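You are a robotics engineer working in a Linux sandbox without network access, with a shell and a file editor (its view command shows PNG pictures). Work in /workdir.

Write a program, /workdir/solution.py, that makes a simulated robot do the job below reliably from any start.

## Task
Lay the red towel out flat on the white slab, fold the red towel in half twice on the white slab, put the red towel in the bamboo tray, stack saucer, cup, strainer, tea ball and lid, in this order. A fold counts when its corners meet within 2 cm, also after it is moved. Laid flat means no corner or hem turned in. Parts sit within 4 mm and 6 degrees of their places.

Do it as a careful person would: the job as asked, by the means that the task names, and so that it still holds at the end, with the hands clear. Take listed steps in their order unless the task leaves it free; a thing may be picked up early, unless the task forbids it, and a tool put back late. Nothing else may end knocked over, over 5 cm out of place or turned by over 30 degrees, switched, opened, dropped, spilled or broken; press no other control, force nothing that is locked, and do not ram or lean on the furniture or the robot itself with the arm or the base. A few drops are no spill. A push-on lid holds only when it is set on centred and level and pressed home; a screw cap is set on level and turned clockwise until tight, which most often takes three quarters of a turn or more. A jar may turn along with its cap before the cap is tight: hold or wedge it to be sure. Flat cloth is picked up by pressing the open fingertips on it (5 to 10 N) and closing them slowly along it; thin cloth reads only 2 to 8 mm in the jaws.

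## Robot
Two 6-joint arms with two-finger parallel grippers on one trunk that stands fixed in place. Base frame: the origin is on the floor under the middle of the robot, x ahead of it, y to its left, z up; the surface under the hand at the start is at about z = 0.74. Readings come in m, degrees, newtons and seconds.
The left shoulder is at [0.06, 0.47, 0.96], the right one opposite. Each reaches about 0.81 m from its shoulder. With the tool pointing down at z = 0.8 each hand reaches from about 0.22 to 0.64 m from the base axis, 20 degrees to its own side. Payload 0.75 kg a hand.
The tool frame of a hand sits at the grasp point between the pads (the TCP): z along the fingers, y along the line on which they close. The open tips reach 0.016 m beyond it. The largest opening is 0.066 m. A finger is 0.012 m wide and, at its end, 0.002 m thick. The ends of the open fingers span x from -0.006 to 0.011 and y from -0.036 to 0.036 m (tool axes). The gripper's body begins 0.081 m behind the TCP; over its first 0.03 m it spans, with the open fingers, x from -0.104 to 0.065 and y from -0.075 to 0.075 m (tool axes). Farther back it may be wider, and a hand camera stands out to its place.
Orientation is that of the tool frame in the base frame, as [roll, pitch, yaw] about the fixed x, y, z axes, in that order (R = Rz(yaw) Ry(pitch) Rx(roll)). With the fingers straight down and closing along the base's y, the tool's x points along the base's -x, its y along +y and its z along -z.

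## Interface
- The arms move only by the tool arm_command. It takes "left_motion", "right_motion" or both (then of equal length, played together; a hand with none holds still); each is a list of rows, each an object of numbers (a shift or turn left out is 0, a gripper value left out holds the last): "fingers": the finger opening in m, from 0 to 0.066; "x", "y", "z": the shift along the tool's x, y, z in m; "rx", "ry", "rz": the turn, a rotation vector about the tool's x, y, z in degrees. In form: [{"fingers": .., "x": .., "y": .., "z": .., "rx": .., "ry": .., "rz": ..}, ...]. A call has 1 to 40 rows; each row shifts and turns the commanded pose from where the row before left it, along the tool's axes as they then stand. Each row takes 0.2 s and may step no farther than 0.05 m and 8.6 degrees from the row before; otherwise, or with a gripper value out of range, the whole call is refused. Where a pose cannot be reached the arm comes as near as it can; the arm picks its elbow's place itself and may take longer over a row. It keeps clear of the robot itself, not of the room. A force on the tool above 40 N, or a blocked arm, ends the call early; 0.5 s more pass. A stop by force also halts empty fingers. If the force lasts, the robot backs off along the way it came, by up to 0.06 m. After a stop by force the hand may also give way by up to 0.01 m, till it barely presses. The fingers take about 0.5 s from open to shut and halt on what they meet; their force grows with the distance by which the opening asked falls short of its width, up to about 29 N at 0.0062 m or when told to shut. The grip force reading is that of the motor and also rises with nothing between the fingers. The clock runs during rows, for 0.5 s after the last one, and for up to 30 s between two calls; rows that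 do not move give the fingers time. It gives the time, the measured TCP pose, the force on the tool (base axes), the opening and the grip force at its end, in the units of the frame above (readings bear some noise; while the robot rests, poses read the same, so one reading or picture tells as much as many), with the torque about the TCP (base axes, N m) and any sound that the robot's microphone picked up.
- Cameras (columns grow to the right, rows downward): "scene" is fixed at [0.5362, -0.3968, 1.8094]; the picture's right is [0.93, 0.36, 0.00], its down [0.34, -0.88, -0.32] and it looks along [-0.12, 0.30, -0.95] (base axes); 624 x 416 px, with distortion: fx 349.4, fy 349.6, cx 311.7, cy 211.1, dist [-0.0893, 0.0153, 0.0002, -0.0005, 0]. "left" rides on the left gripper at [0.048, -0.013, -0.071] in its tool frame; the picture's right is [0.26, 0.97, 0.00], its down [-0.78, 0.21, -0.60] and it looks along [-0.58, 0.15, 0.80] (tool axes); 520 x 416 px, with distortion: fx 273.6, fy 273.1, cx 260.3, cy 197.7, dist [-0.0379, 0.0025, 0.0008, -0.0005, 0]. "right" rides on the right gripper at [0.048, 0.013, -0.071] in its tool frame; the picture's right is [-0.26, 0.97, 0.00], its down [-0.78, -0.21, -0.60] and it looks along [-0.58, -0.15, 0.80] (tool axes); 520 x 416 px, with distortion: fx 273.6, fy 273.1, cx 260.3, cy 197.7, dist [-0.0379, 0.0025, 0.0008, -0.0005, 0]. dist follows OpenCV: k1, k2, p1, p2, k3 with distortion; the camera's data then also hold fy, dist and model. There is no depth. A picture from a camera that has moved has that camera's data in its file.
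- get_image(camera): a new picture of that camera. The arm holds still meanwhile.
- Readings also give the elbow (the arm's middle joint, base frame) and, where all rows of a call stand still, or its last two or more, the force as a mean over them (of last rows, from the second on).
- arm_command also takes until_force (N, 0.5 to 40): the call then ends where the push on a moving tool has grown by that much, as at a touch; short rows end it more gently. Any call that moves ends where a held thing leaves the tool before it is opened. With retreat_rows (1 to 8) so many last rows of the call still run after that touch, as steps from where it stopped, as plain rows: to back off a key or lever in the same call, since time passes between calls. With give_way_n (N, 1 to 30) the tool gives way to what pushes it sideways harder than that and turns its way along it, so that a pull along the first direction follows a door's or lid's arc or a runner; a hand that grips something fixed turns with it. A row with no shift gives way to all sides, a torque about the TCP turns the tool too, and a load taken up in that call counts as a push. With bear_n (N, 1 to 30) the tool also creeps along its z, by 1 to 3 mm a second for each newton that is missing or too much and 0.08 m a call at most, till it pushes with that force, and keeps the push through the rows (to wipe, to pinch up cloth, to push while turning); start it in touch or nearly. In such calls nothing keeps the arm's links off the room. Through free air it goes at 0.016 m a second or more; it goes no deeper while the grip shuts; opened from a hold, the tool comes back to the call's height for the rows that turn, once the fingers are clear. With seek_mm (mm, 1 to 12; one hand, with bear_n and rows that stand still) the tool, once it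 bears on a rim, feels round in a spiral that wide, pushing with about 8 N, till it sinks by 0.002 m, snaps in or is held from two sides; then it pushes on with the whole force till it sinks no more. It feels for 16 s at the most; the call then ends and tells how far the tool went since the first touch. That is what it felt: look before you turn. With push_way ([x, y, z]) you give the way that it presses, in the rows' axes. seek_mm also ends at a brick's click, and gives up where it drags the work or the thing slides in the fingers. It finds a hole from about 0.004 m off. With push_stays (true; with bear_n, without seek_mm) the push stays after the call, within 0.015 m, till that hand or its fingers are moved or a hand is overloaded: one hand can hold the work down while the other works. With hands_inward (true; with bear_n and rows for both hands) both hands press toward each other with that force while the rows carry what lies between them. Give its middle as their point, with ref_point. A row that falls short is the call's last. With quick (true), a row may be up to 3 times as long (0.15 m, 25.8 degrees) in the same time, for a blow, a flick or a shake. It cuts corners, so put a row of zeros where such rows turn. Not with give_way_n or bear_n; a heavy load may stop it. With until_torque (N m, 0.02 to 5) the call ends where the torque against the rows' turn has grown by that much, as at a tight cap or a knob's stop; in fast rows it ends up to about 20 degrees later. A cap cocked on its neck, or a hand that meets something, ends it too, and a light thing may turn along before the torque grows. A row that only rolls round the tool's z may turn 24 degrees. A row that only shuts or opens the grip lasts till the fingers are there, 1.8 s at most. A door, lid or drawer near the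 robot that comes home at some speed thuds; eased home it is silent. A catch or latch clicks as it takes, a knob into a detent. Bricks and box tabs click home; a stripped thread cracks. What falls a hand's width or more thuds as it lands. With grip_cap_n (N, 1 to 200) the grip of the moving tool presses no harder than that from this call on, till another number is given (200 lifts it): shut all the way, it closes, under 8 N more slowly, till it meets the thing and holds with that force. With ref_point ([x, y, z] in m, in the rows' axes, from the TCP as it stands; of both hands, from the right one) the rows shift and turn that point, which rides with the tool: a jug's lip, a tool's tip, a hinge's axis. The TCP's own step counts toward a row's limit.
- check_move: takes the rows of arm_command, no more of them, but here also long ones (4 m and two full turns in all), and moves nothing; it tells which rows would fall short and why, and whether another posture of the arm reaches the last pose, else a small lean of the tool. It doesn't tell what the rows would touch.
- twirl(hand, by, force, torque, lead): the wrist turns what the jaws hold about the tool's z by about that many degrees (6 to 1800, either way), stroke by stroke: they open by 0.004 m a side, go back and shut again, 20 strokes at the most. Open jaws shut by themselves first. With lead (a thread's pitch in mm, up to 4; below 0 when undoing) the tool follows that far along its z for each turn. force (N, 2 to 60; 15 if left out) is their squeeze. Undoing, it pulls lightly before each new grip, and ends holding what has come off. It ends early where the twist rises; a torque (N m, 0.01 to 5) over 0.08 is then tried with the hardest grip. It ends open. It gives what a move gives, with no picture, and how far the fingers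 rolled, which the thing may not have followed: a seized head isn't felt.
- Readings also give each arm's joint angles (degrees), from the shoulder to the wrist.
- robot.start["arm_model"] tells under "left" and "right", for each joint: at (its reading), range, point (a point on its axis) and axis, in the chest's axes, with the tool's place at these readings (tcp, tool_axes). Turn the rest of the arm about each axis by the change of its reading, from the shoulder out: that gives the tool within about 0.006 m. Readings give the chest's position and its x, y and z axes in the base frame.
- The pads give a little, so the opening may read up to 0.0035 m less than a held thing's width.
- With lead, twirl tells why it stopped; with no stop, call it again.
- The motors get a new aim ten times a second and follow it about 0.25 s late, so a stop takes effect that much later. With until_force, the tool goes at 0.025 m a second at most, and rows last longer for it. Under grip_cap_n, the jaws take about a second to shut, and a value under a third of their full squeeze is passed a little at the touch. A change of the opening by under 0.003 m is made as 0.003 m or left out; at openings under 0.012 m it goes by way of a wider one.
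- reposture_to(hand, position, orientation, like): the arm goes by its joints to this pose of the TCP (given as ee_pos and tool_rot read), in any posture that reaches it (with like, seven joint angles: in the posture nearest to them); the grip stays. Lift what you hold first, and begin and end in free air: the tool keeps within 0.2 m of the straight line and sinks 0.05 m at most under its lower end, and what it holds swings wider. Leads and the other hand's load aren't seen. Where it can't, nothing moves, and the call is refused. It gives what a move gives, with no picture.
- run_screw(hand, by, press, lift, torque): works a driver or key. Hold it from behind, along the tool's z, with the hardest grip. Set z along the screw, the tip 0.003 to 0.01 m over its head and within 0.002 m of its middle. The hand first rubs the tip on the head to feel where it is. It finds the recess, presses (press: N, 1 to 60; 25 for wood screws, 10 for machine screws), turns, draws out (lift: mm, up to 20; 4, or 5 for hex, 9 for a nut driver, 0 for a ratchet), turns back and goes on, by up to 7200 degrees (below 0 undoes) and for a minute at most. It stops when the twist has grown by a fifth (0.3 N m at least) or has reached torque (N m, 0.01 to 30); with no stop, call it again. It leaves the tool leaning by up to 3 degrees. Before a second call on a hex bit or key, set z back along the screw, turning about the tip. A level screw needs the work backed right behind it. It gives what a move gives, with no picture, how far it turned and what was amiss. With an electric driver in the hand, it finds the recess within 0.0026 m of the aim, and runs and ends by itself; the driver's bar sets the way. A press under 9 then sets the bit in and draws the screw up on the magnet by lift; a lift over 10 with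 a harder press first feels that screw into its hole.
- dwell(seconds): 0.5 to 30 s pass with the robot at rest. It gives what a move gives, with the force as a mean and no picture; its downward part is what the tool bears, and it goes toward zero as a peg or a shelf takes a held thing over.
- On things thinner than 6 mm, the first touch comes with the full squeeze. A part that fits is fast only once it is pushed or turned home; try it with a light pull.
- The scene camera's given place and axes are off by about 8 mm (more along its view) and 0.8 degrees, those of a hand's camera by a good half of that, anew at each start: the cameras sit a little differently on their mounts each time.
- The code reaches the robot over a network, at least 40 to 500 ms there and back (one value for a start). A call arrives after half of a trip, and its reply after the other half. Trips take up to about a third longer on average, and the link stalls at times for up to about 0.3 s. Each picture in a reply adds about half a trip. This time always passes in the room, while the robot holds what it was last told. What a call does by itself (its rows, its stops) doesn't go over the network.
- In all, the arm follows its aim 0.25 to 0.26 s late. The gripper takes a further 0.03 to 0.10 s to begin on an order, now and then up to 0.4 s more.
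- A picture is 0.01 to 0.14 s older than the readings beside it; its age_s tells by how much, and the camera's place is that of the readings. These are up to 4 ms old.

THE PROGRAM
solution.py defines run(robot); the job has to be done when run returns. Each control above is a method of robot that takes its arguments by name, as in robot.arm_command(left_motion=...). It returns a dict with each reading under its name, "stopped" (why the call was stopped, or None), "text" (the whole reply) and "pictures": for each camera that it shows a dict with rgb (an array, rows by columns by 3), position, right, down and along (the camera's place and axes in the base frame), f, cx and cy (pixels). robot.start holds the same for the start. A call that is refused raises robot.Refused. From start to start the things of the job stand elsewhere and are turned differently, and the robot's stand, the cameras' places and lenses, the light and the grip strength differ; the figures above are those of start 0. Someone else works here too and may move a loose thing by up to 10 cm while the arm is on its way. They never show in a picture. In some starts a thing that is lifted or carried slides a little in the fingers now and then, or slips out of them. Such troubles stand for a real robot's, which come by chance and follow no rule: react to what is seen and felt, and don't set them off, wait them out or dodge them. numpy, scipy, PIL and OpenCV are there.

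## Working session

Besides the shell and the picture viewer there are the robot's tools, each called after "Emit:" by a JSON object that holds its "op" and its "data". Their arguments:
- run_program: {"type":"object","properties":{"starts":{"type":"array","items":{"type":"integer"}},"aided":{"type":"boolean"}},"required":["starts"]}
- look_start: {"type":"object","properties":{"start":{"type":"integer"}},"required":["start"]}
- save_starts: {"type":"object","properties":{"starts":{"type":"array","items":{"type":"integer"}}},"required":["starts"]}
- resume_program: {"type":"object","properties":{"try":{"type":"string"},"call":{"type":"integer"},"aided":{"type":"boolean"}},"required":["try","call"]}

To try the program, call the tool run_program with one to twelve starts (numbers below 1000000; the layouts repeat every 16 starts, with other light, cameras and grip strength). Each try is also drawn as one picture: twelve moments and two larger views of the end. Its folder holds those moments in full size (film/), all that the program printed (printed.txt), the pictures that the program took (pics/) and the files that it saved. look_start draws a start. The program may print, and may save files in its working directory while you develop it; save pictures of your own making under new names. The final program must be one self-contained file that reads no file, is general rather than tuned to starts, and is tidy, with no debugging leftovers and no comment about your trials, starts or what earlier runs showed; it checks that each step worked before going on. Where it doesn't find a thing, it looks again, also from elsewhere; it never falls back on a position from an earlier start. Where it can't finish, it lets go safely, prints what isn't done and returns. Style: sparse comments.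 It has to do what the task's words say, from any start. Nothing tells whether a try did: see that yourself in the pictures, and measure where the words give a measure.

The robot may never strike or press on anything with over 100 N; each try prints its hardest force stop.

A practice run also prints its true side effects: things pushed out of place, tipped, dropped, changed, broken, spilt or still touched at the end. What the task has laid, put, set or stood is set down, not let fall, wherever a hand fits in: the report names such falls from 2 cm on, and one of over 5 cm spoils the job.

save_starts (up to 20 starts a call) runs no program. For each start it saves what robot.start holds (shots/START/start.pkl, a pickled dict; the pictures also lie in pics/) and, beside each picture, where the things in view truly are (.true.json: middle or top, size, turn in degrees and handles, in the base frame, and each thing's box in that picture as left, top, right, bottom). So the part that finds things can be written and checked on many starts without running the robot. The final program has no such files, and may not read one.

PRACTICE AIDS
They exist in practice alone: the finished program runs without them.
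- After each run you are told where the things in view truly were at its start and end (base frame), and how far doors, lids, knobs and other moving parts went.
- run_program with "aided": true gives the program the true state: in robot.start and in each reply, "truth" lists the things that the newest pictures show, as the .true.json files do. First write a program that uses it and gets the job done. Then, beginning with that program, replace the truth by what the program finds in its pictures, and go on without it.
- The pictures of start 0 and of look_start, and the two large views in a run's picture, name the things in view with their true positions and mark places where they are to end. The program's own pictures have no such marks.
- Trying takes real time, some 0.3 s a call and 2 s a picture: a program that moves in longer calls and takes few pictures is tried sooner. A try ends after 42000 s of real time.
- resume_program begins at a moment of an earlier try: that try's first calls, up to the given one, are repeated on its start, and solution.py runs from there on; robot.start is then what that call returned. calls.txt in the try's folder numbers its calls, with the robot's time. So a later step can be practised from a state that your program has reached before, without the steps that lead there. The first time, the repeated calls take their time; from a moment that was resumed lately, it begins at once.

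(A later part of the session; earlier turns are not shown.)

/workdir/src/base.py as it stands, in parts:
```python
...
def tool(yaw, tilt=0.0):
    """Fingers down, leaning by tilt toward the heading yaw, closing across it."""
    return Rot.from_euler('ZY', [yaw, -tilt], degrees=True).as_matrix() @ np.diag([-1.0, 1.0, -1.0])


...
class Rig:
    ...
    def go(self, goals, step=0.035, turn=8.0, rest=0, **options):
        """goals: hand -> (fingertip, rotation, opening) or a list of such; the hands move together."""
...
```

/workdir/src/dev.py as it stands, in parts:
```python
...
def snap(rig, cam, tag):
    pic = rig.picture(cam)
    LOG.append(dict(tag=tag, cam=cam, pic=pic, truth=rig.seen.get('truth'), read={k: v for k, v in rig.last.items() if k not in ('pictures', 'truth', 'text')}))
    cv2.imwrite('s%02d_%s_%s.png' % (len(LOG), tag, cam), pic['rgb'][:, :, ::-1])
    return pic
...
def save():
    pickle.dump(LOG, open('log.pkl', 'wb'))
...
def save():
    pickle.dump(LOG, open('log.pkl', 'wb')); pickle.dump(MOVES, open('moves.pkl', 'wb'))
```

Emit:
{"op": "run_program", "data": {"starts": [0,1], "aided": true}}

```text
start 0: the program ran to its end; ended at 76 s after 35 calls; force stops 0; side effects: none; picture: runs/004_start0/film.png
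truly, at the start (base frame, m): red towel middle [0.526, 0.111, 0.76], its own corners [[0.582, 0.207, 0.742], [0.473, 0.121, 0.741], [0.503, -0.007, 0.741], [0.597, 0.148, 0.744]], 25% lying open; white slab top [0.448, -0.02, 0.74], turned -90.0 degrees; towel tray top [0.464, -0.36, 0.746], turned -104.0 degrees; green saucer middle [0.318, 0.258, 0.757], turned -25.0 degrees; green tea cup middle [0.421, 0.372, 0.783], turned -90.0 degrees; tea strainer middle [0.634, 0.316, 0.761], turned 72.0 degrees; pressed tea ball middle [0.535, 0.277, 0.762], turned -91.0 degrees; green cup lid middle [0.309, 0.372, 0.766], turned 86.0 degrees; tea board middle [0.423, 0.325, 0.747], turned -90.0 degrees
truly, at the end (base frame, m): red towel middle [0.507, -0.137, 0.752], its own corners [[0.467, 0.028, 0.743], [0.497, -0.12, 0.741], [0.349, -0.212, 0.744], [0.648, -0.126, 0.741]], 39% lying open; white slab top [0.448, -0.02, 0.74], turned -90.0 degrees; towel tray top [0.464, -0.36, 0.746], turned -104.0 degrees; green saucer middle [0.318, 0.258, 0.757], turned -25.0 degrees; green tea cup middle [0.421, 0.372, 0.783], turned -90.0 degrees; tea strainer middle [0.634, 0.316, 0.761], turned 72.0 degrees; pressed tea ball middle [0.535, 0.277, 0.762], turned -91.0 degrees; green cup lid middle [0.309, 0.372, 0.766], turned 86.0 degrees; tea board middle [0.423, 0.325, 0.747], turned -90.0 degrees; bamboo tray middle [0.464, -0.36, 0.751], turned -104.0 degrees
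touch      t=7.8 l tip [0.5769 0.1958 0.743 ] gap 0.0300 F [ 9.5 -5.3 -2.4] |  stopped in row 6 (left hand): the force on the tool changed by as much as was asked; the c
shut       t=11.1 l tip [0.5786 0.1931 0.742 ] gap 0.0000 F [ 0.5 -0.4  3.3] |  
high       t=17.5 l tip [ 0.4556 -0.0593  1.2265] gap 0.0000 F [-3.9  5.7 -3.7] |  
   towel high [[0.58, 0.219, 0.741], [0.473, 0.121, 0.741], [0.503, -0.007, 0.741], [0.597, 0.149, 0.744]] 0.25 0.803 {}
   towel tail [[0.58, 0.219, 0.741], [0.473, 0.121, 0.741], [0.503, -0.007, 0.741], [0.597, 0.149, 0.744]] 0.25 0.803 {}
touch      t=28.7 r tip [0.5054 0.005  0.749 ] gap 0.0300 F [ 7.9  8.4 -3.8] |  stopped in row 4 (right hand): the force on the tool changed by as much as was asked; the 
shut       t=36.5 r tip [0.5054 0.0052 0.7473] gap 0.0024 F [2.1 1.9 2.9] |  
taut       t=42.2 l tip [0.5256 0.1658 1.0232] gap 0.0000 F [-5.   2.7 -1.5] | r tip [ 0.522  -0.1651  1.0202] gap 0.0024 F [-1.4 -1.3 -0.8] |  stopped in row 4 (left hand): the force on the tool changed by as much as was asked; the c
0.33097835232199985
   towel taut [[0.458, 0.032, 0.742], [0.47, -0.1, 0.776], [0.516, -0.2, 1.005], [0.665, -0.094, 0.741]] 0.3 1.023 {}
   towel diag [[0.467, 0.027, 0.742], [0.504, -0.125, 0.741], [0.346, -0.216, 0.754], [0.648, -0.126, 0.741]] 0.38 0.797 {}
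touch      t=55.1 r tip [ 0.5015 -0.1161  0.7447] gap 0.0304 F [4.  3.4 2.1] |  stopped in row 8 (right hand): the force on the tool changed by as much as was asked; the 
shut       t=58.2 r tip [ 0.5086 -0.1163  0.7447] gap 0.0000 F [1.  0.3 9.5] |  
taut       t=64.3 l tip [0.5273 0.1257 1.0847] gap 0.0000 F [-5.4  3.4 -3.7] | r tip [ 0.5233 -0.1679  1.074 ] gap 0.0000 F [-8.1 -3.7 -3.5] |  stopped in row 4 (left hand): the force on the tool changed by as much as was asked; the c
0.29385654017287705
   towel taut [[0.467, 0.028, 0.743], [0.497, -0.12, 0.741], [0.349, -0.212, 0.744], [0.648, -0.126, 0.741]] 0.39 0.79 {}
   towel laid [[0.467, 0.028, 0.743], [0.497, -0.12, 0.741], [0.349, -0.212, 0.744], [0.648, -0.126, 0.741]] 0.39 0.79 {}
   towel flat [[0.467, 0.028, 0.743], [0.497, -0.12, 0.741], [0.349, -0.212, 0.744], [0.648, -0.126, 0.741]] 0.39 0.79 {}

start 1: the program ran to its end; ended at 69 s after 35 calls; force stops 0; side effects: none; picture: runs/004_start1/film.png
truly, at the start (base frame, m): red towel middle [0.51, 0.071, 0.762], its own corners [[0.546, 0.179, 0.742], [0.462, 0.063, 0.741], [0.536, -0.044, 0.741], [0.604, 0.169, 0.741]], 24% lying open; white slab top [0.448, -0.02, 0.74], turned -90.0 degrees; towel tray top [0.408, -0.339, 0.746], turned -89.0 degrees; green saucer middle [0.306, 0.364, 0.757], turned -4.0 degrees; green tea cup middle [0.402, 0.37, 0.783], turned -92.0 degrees; tea strainer middle [0.427, 0.254, 0.771], turned -108.0 degrees; pressed tea ball middle [0.512, 0.271, 0.762], turned -94.0 degrees; green cup lid middle [0.548, 0.386, 0.766], turned 112.0 degrees; tea board middle [0.402, 0.323, 0.747], turned -92.0 degrees; bamboo tray middle [0.408, -0.339, 0.751], turned -89.0 degrees
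truly, at the end (base frame, m): red towel middle [0.498, -0.133, 0.755], its own corners [[0.503, 0.041, 0.742], [0.481, -0.084, 0.758], [0.384, -0.19, 0.745], [0.667, -0.125, 0.741]], 41% lying open; white slab top [0.448, -0.02, 0.74], turned -90.0 degrees; towel tray top [0.408, -0.339, 0.746], turned -89.0 degrees; green saucer middle [0.306, 0.364, 0.757], turned -4.0 degrees; green tea cup middle [0.402, 0.37, 0.783], turned -92.0 degrees; tea strainer middle [0.427, 0.254, 0.771], turned -108.0 degrees; pressed tea ball middle [0.512, 0.271, 0.762], turned -94.0 degrees; green cup lid middle [0.548, 0.386, 0.766], turned 112.0 degrees; tea board middle [0.402, 0.323, 0.747], turned -92.0 degrees; bamboo tray middle [0.408, -0.339, 0.751], turned -89.0 degrees
touch      t=7.6 l tip [0.5462 0.1638 0.7451] gap 0.0300 F [-7.3  4.2  2.5] |  stopped in row 7 (left hand): the force on the tool changed by as much as was asked; the c
shut       t=10.1 l tip [0.5501 0.1588 0.7435] gap 0.0000 F [ 9.5 -6.4  8.6] |  
high       t=16.2 l tip [ 0.4509 -0.0707  1.2215] gap 0.0000 F [-2.5  4.7 -2.8] |  
   towel high [[0.548, 0.191, 0.742], [0.462, 0.063, 0.741], [0.536, -0.044, 0.741], [0.612, 0.175, 0.741]] 0.25 0.807 {}
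   towel tail [[0.548, 0.191, 0.742], [0.462, 0.063, 0.741], [0.536, -0.044, 0.741], [0.612, 0.175, 0.741]] 0.25 0.807 {}
touch      t=27.1 r tip [ 0.538  -0.0321  0.7413] gap 0.0298 F [-3.9 -3.   2.5] |  stopped in row 7 (right hand): the force on the tool changed by as much as was asked; the 
shut       t=30.0 r tip [ 0.5416 -0.0289  0.7423] gap 0.0025 F [-7.2 -7.1  8.4] |  
taut       t=35.4 l tip [0.5226 0.15   1.0168] gap 0.0000 F [-4.4  2.8 -2.3] | r tip [ 0.5218 -0.168   1.0135] gap 0.0017 F [-4.6 -3.   0.1] |  stopped in row 3 (left hand): the force on the tool changed by as much as was asked; the c
0.3180788708385317
   towel taut [[0.505, 0.036, 0.742], [0.464, -0.117, 0.764], [0.543, -0.203, 1.007], [0.678, -0.079, 0.741]] 0.26 1.026 {}
   towel diag [[0.501, 0.032, 0.742], [0.443, -0.119, 0.745], [0.374, -0.207, 0.75], [0.668, -0.124, 0.741]] 0.35 0.796 {}
touch      t=47.6 r tip [ 0.4597 -0.1116  0.7397] gap 0.0304 F [-1.2 -1.5  3.6] |  stopped in row 8 (right hand): the force on the tool changed by as much as was asked; the 
shut       t=50.5 r tip [ 0.4645 -0.1106  0.7382] gap 0.0015 F [-8.  -8.   8.2] |  
taut       t=55.9 l tip [0.4577 0.1278 0.9704] gap 0.0000 F [0.4 1.2 0.3] | r tip [ 0.5019 -0.1398  0.961 ] gap 0.0000 F [ 0.1 -0.3  0.8] |  stopped in row 4 (right hand): the force on the tool changed by as much as was asked; the 
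0.27141916907964714
   towel taut [[0.503, 0.041, 0.742], [0.481, -0.084, 0.758], [0.384, -0.19, 0.745], [0.667, -0.125, 0.741]] 0.41 0.813 {}
   towel laid [[0.503, 0.041, 0.742], [0.481, -0.084, 0.758], [0.384, -0.19, 0.745], [0.667, -0.125, 0.741]] 0.41 0.813 {}
   towel flat [[0.503, 0.041, 0.742], [0.481, -0.084, 0.758], [0.384, -0.19, 0.745], [0.667, -0.125, 0.741]] 0.41 0.813 {}
```

```bash
cd /workdir; python3 mont.py runs/004_start0/s*shut*.png runs/004_start1/s*shut*.png -c 3 -s 0.8
```

```text
(no output)
```

View /workdir/v/m.png

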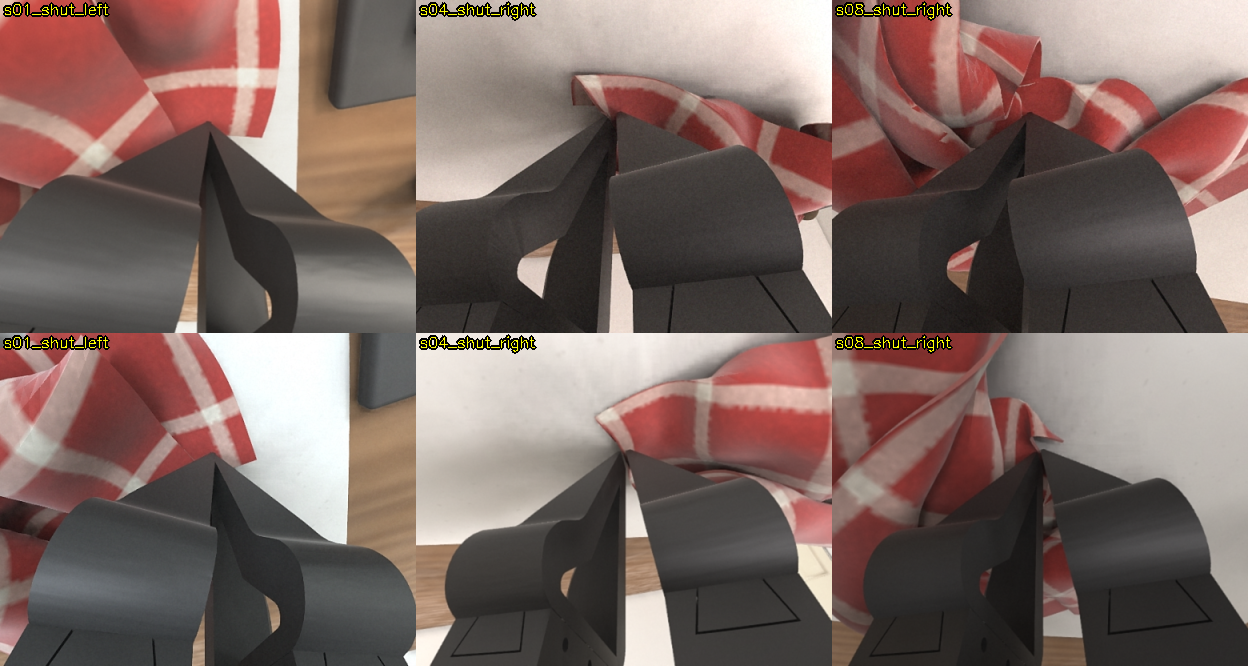

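```bash
cd /workdir; cat > src/e3.py <<'EOF'

def run(robot):
    rig = Rig(robot); L, R = rig.hands
    rng = np.random.default_rng(1)
    park = {L: ([0.3, 0.45, 1.05], tool(0)), R: ([0.3, -0.45, 1.05], tool(0))}
    rig.go(park)
    snap(rig, 'scene', 'c')
    for h in (L, R):
        s = h.side
        for x, y, z, yaw, tilt, roll in [(0.28, 0.25, 1.08, -30, 0, 0), (0.25, 0.1, 1.08, -10, 0, 0), (0.3, 0.0, 1.05, 10, 0, 0), (0.42, 0.3, 1.08, -80, 0, 0), (0.55, 0.25, 1.05, -130, 0, 0),
                (0.55, 0.15, 1.0, -170, 0, 0), (0.35, 0.3, 1.0, -50, -15, 0), (0.3, 0.2, 0.95, -50, 10, 0), (0.35, 0.1, 0.9, -50, 0, 0), (0.3, 0.05, 0.85, -60, 20, 0), (0.5, -0.05, 1.0, -50, 30, 90),
                (0.5, -0.05, 1.0, -50, 30, 170), (0.42, 0.3, 1.08, -80, 0, 0), (0.3, 0.3, 0.9, -60, 0, 0), (0.28, 0.25, 1.08, -30, 0, 0)]:
            Rt = tool(yaw * s, tilt) @ Rot.from_euler('z', roll * s, degrees=True).as_matrix()
            rig.go({h: ([x, y * s, z], Rt)})
            snap(rig, h.name, 'c')
        rig.go({h: park[h]})
    save()
EOF
cat src/base.py src/dev.py src/e3.py > solution.py
```

```text
(no output)
```

Emit:
{"op": "run_program", "data": {"starts": [0,3,22], "aided": true}}

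```text
start 0: the program ran to its end; ended at 78 s after 64 calls; force stops 0; side effects: none; picture: runs/005_start0/film.png
truly, at the start (base frame, m): red towel middle [0.526, 0.111, 0.76], its own corners [[0.582, 0.207, 0.742], [0.473, 0.121, 0.741], [0.503, -0.007, 0.741], [0.597, 0.148, 0.744]], 25% lying open; white slab top [0.448, -0.02, 0.74], turned -90.0 degrees; towel tray top [0.464, -0.36, 0.746], turned -104.0 degrees; green saucer middle [0.318, 0.258, 0.757], turned -25.0 degrees; green tea cup middle [0.421, 0.372, 0.783], turned -90.0 degrees; tea strainer middle [0.634, 0.316, 0.761], turned 72.0 degrees; pressed tea ball middle [0.535, 0.277, 0.762], turned -91.0 degrees; green cup lid middle [0.309, 0.372, 0.766], turned 86.0 degrees; tea board middle [0.423, 0.325, 0.747], turned -90.0 degrees
truly, at the end (base frame, m): red towel middle [0.526, 0.111, 0.76], its own corners [[0.582, 0.207, 0.742], [0.473, 0.121, 0.741], [0.503, -0.007, 0.741], [0.597, 0.148, 0.744]], 25% lying open; white slab top [0.448, -0.02, 0.74], turned -90.0 degrees; towel tray top [0.464, -0.36, 0.746], turned -104.0 degrees; green saucer middle [0.318, 0.258, 0.757], turned -25.0 degrees; green tea cup middle [0.421, 0.372, 0.783], turned -90.0 degrees; tea strainer middle [0.634, 0.316, 0.761], turned 72.0 degrees; pressed tea ball middle [0.535, 0.277, 0.762], turned -91.0 degrees; green cup lid middle [0.309, 0.372, 0.766], turned 86.0 degrees

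start 3: the program ran to its end; ended at 74 s after 64 calls; force stops 0; side effects: none; picture: runs/005_start3/film.png
truly, at the start (base frame, m): red towel middle [0.507, 0.099, 0.762], its own corners [[0.529, 0.206, 0.741], [0.463, 0.086, 0.741], [0.537, -0.018, 0.741], [0.594, 0.161, 0.741]], 22% lying open; white slab top [0.448, -0.02, 0.74], turned -90.0 degrees; towel tray top [0.44, -0.411, 0.746], turned -95.0 degrees; green saucer middle [0.344, 0.3, 0.757], turned -163.0 degrees; green tea cup middle [0.472, 0.354, 0.783], turned -87.0 degrees; tea strainer middle [0.499, 0.272, 0.771], turned 15.0 degrees; pressed tea ball middle [0.59, 0.265, 0.762], turned -89.0 degrees; green cup lid middle [0.71, 0.282, 0.756], turned -15.0 degrees; tea board middle [0.476, 0.307, 0.747], turned -87.0 degrees
truly, at the end (base frame, m): red towel middle [0.507, 0.099, 0.762], its own corners [[0.529, 0.206, 0.741], [0.463, 0.086, 0.741], [0.537, -0.018, 0.741], [0.594, 0.161, 0.741]], 22% lying open; white slab top [0.448, -0.02, 0.74], turned -90.0 degrees; towel tray top [0.44, -0.411, 0.746], turned -95.0 degrees; green saucer middle [0.344, 0.3, 0.757], turned -163.0 degrees; green tea cup middle [0.472, 0.354, 0.783], turned -87.0 degrees; tea strainer middle [0.499, 0.272, 0.771], turned 15.0 degrees; pressed tea ball middle [0.59, 0.265, 0.762], turned -89.0 degrees; green cup lid middle [0.71, 0.282, 0.756], turned -15.0 degrees

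start 22: the program ran to its end; ended at 91 s after 64 calls; force stops 0; side effects: none; picture: runs/005_start22/film.png
truly, at the start (base frame, m): red towel middle [0.565, 0.076, 0.762], its own corners [[0.61, 0.183, 0.741], [0.508, 0.082, 0.742], [0.561, -0.024, 0.741], [0.677, 0.101, 0.749]], 19% lying open; white slab top [0.498, -0.02, 0.74], turned -90.0 degrees; towel tray top [0.459, -0.415, 0.746], turned -82.0 degrees; green saucer middle [0.325, 0.243, 0.757], turned 113.0 degrees; green tea cup middle [0.451, 0.369, 0.783], turned -90.0 degrees; tea strainer middle [0.469, 0.25, 0.771], turned -160.0 degrees; pressed tea ball middle [0.565, 0.274, 0.762], turned -92.0 degrees; green cup lid middle [0.586, 0.392, 0.766], turned -164.0 degrees; tea board middle [0.453, 0.322, 0.747], turned -90.0 degrees
truly, at the end (base frame, m): red towel middle [0.565, 0.076, 0.762], its own corners [[0.61, 0.183, 0.741], [0.508, 0.082, 0.742], [0.561, -0.024, 0.741], [0.677, 0.101, 0.749]], 19% lying open; white slab top [0.498, -0.02, 0.74], turned -90.0 degrees; towel tray top [0.459, -0.415, 0.746], turned -82.0 degrees; green saucer middle [0.325, 0.243, 0.757], turned 113.0 degrees; green tea cup middle [0.451, 0.369, 0.783], turned -90.0 degrees; tea strainer middle [0.469, 0.25, 0.771], turned -160.0 degrees; pressed tea ball middle [0.565, 0.274, 0.762], turned -92.0 degrees; green cup lid middle [0.586, 0.392, 0.766], turned -164.0 degrees
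```

```bash
cd /workdir; ls runs; python3 mont.py runs/005_start0/s*_c_*.png -c 8 -s 0.42
```

```text
002_start0
003_start0
004_start0
004_start1
005_start0
005_start22
005_start3
```

View /workdir/v/m.png

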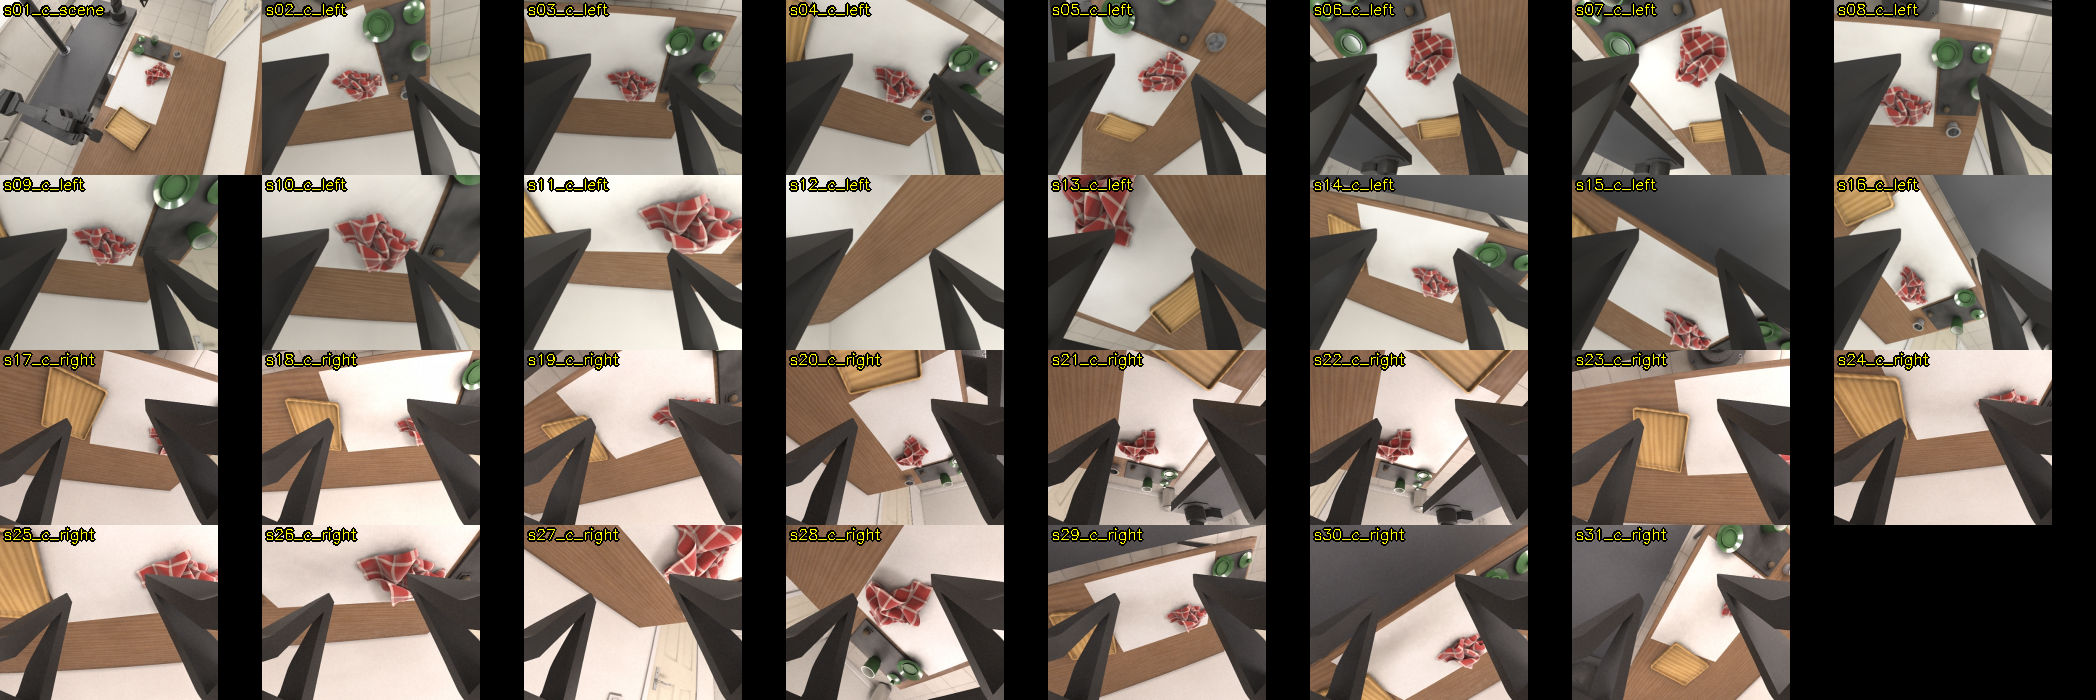

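```bash
cd /workdir; cat > an1.py <<'EOF'
import pickle,numpy as np,sys
from scipy.spatial.transform import Rotation as Rot
np.set_printoptions(precision=2,suppress=True,linewidth=200)
st=pickle.load(open('shots/0/start.pkl','rb'))
M=pickle.load(open('runs/005_start0/moves.pkl','rb'))
def fk(m,q):
    T=np.eye(4)
    for j in range(7):
        a=np.array(m['axis'][j]);
        if not a.any(): continue
        R=Rot.from_rotvec(a/np.linalg.norm(a)*np.radians(q[j]-m['at'][j])).as_matrix();c=np.array(m['point'][j])
        A=np.eye(4);A[:3,:3]=R;A[:3,3]=c-R@c;T=T@A
    return T[:3,:3]@m['tcp']+T[:3,3]+st['chest position'],T[:3,:3]@np.array(m['tool_axes']).T
for h in ['left','right']:
    m=st['arm_model'][h]
    print(h,'zero pose',fk(m,[0]*7))
    for j in range(7):
        q=[0]*7
        T=np.eye(4)
        for k in range(j):
            a=np.array(m['axis'][k])
            if not a.any(): continue
            R=Rot.from_rotvec(a/np.linalg.norm(a)*np.radians(-m['at'][k])).as_matrix();c=np.array(m['point'][k])
            A=np.eye(4);A[:3,:3]=R;A[:3,3]=c-R@c;T=T@A
        print(j,(T[:3,:3]@m['point'][j]+T[:3,3])*1000,T[:3,:3]@m['axis'][j])
    for d in (M[1:17] if h=='left' else M[17:]):
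        p,R,pos,rot,q,F=d[h]
        pf,Rf=fk(m,q)
        print(np.array(q),(pf-pos)*1000,np.degrees(Rot.from_matrix(Rf@rot.T).as_rotvec()),'lag',(pos-p)*1000,(d['stopped'] or '')[:150])
EOF
python3 an1.py
```

```text
left zero pose (array([0.12, 0.47, 1.76]), array([[ 1.,  0., -0.],
       [-0.,  1.,  0.],
       [ 0., -0.,  1.]]))
0 [ 60.  470.  -48.1] [ 0.  0. -1.]
1 [ 60. 470.   0.] [0. 1. 0.]
2 [ 60. 470.   0.] [0. 0. 0.]
3 [119.53 469.96 299.99] [ 0.  1. -0.]
4 [119.49 469.97 500.01] [ 0. -0. -1.]
5 [119.52 469.99 599.94] [0. 1. 0.]
6 [119.5  469.97 704.66] [ 0. -0. -1.]
[44.7 -9.4  0.  93.5  0.2 95.7 14.6] [-0.07  0.17 -0.1 ] [-0.04  0.03  0.03] lag [-0.8  2.2  0.9] 
[62.8 11.2  0.  69.  -0.3 99.8 52.4] [0.07 0.44 0.25] [-0.12  0.04 -0.  ] lag [-0.6  3.5 -2.2] 
[ 63.1  45.1   0.   18.5  -0.3 116.6  72.5] [ 0.04  0.24 -0.16] [-0.05  0.05  0.08] lag [-2.7  4.4 -2.6] 
[ 24.9   8.9   0.   72.9   0.2  98.9 -55.2] [-0.04 -0.31 -0.25] [-0.02  0.08 -0.08] lag [ 2.3  1.4 -5.5] 
[ 24.1  45.3   0.   16.6   0.4 117.8 -99.8] [-0.23  0.35  0.26] [-0.07 -0.03 -0.04] lag [-15.    5.9   4. ] 
[  24.9   47.3    0.    13.5    0.3  118.8 -102.8] [0.08 0.44 0.11] [ 0.04 -0.1   0.1 ] lag [-15.2  98.1  50.2] 
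[ 41.5   4.    0.   86.4   8.  102.5  34.2] [0.06 0.26 0.49] [-0.05 -0.01  0.08] lag [-59.16 -69.73  44.25] 
[58.   9.6  0.  87.1 -7.5 77.1 50.7] [-0.21  0.09 -0.3 ] [-0.01  0.01 -0.03] lag [ 10.69 -81.93  48.54] 
[47.6 37.6  0.  52.4 -0.2 90.2 39.6] [ 0.06  0.1  -0.56] [-0.03 -0.02  0.05] lag [ 67.6 -20.5  46.2] 
[ 57.5  37.4   0.   64.  -14.   63.2  43.7] [0.04 0.31 0.07] [ 0.08 -0.04 -0.03] lag [109.54 -48.94  50.46] 
[ 47.5  56.5   0.   14.2 -15.8  89.9 -17.2] [-0.07  0.4   0.06] [-0.05  0.04  0.04] lag [ 30.94  85.77 -20.06] 
[ 47.5  57.1   0.   15.1 -15.8  89.4 -97.4] [-0.04  0.4   0.8 ] [-0.05  0.01  0.04] lag [ 31.14  85.37 -32.36] 
[68.6 -1.3  0.  90.   7.8 77.4 61.4] [-0.38  0.27  0.51] [-0.02 -0.04 -0.11] lag [-238.  -212.7  -20.5] 
[79.6 29.   0.  73.2  5.4 62.8 91.5] [0.49 0.44 0.38] [-0.02  0.03  0.06] lag [-158.9 -366.9   21.6] 
[ 74.2  33.2   0.   30.5   6.1 101.  119.8] [-0.07  0.21 -0.04] [-0.    0.06  0.01] lag [ -94.2 -300.6   23.7] 
[ 97.4  10.5   0.   76.2  -0.3  77.9 170.7] [-0.28  0.16 -0.39] [ 0.07 -0.06 -0.04] lag [-298.7 -441.8    3.2] 
right zero pose (array([ 0.12, -0.47,  1.76]), array([[ 1., -0., -0.],
       [ 0.,  1.,  0.],
       [ 0., -0.,  1.]]))
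0 [  60. -470.  -48.] [0. 0. 1.]
1 [  60. -470.    0.] [-0.  1.  0.]
2 [  60. -470.    0.] [0. 0. 0.]
3 [ 119.53 -469.98  299.95] [-0.  1.  0.]
4 [ 119.47 -470.07  499.98] [-0. -0.  1.]
5 [ 119.5  -469.98  600.02] [-0.  1. -0.]
6 [ 119.53 -470.06  704.74] [0. 0. 1.]
[44.6 -9.8  0.  94.3  0.6 95.2 14.8] [-0.23  0.23  0.48] [0.04 0.04 0.02] lag [-2.4 -2.7 -1.7] 
[ 62.9  11.2   0.   68.3   0.2 100.2  52.6] [-0.24  0.19 -0.24] [-0.05  0.02 -0.  ] lag [-2.3 -2.2  1.9] 
[ 63.1  46.2   0.   15.    0.2 118.7  71.6] [-0.47  0.62 -0.4 ] [ 0.05 -0.02  0.06] lag [-4.3 -5.5  3.9] 
[ 24.1   8.9   0.   72.3   0.8  99.4 -56.7] [-0.3   0.04  0.07] [-0.02  0.04 -0.02] lag [ 3.9 -4.1 -2.7] 
[  23.8   45.9    0.    13.9    0.9  119.1 -100.6] [-0.07  0.52  0.38] [ 0.02 -0.02  0.11] lag [-15.4  -8.   10.9] 
[  24.6   46.8    0.    14.9    0.9  118.4 -104.4] [-0.03  0.39  0.61] [ 0.09 -0.05  0.09] lag [-15.5 -99.9  47.9] 
[ 40.8   3.3   0.   86.8   8.3 102.9  32. ] [-0.13  0.45  0.26] [ 0.06 -0.05  0.01] lag [-59.66  64.73  47.25] 
[57.2  8.2  0.  88.  -7.1 76.8 49.1] [-0.18  0.27  0.06] [ 0.01 -0.02  0.01] lag [12.19 75.93 53.44] 
[47.3 36.3  0.  53.5  0.2 89.8 37.8] [-0.08  0.44  0.15] [ 0.01 -0.04  0.06] lag [67.  17.6 51.7] 
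[ 56.9  36.1   0.   66.4 -13.1  62.1  42.2] [0.21 0.04 0.3 ] [ 0.05 -0.1  -0.02] lag [108.34  42.14  48.96] 
[ 47.4  54.8   0.   16.5 -15.1  88.6 -19.6] [-0.59  0.64 -0.07] [-0.03  0.05  0.05] lag [ 30.44 -85.67 -14.36] 
[ 47.3  56.7   0.   15.7 -15.   88.8 -99.4] [-0.32  0.04 -0.06] [-0.    0.06  0.01] lag [ 31.74 -84.57 -30.76] 
[67.4 -3.4  0.  90.9  8.4 79.1 58.6] [-0.54  0.2   0.1 ] [-0.   -0.05 -0.03] lag [-236.9  198.9  -12.2] 
[79.9 25.6  0.  77.3  5.8 61.9 89.6] [ 0.4  -0.07  0.07] [-0.03  0.02 -0.06] lag [-165.2  353.6   29.9] 
[ 74.   31.5   0.   31.7   6.9 101.7 118. ] [-0.21  0.05 -0.01] [-0.01  0.05 -0.06] lag [-97.1 292.9  32.4] 
[ 90.6   6.3   0.   78.6  -1.6  78.7 172.1] [0.39 0.1  0.36] [-0.04  0.05 -0.08] lag [-239.5  427.4   20.4] 
```

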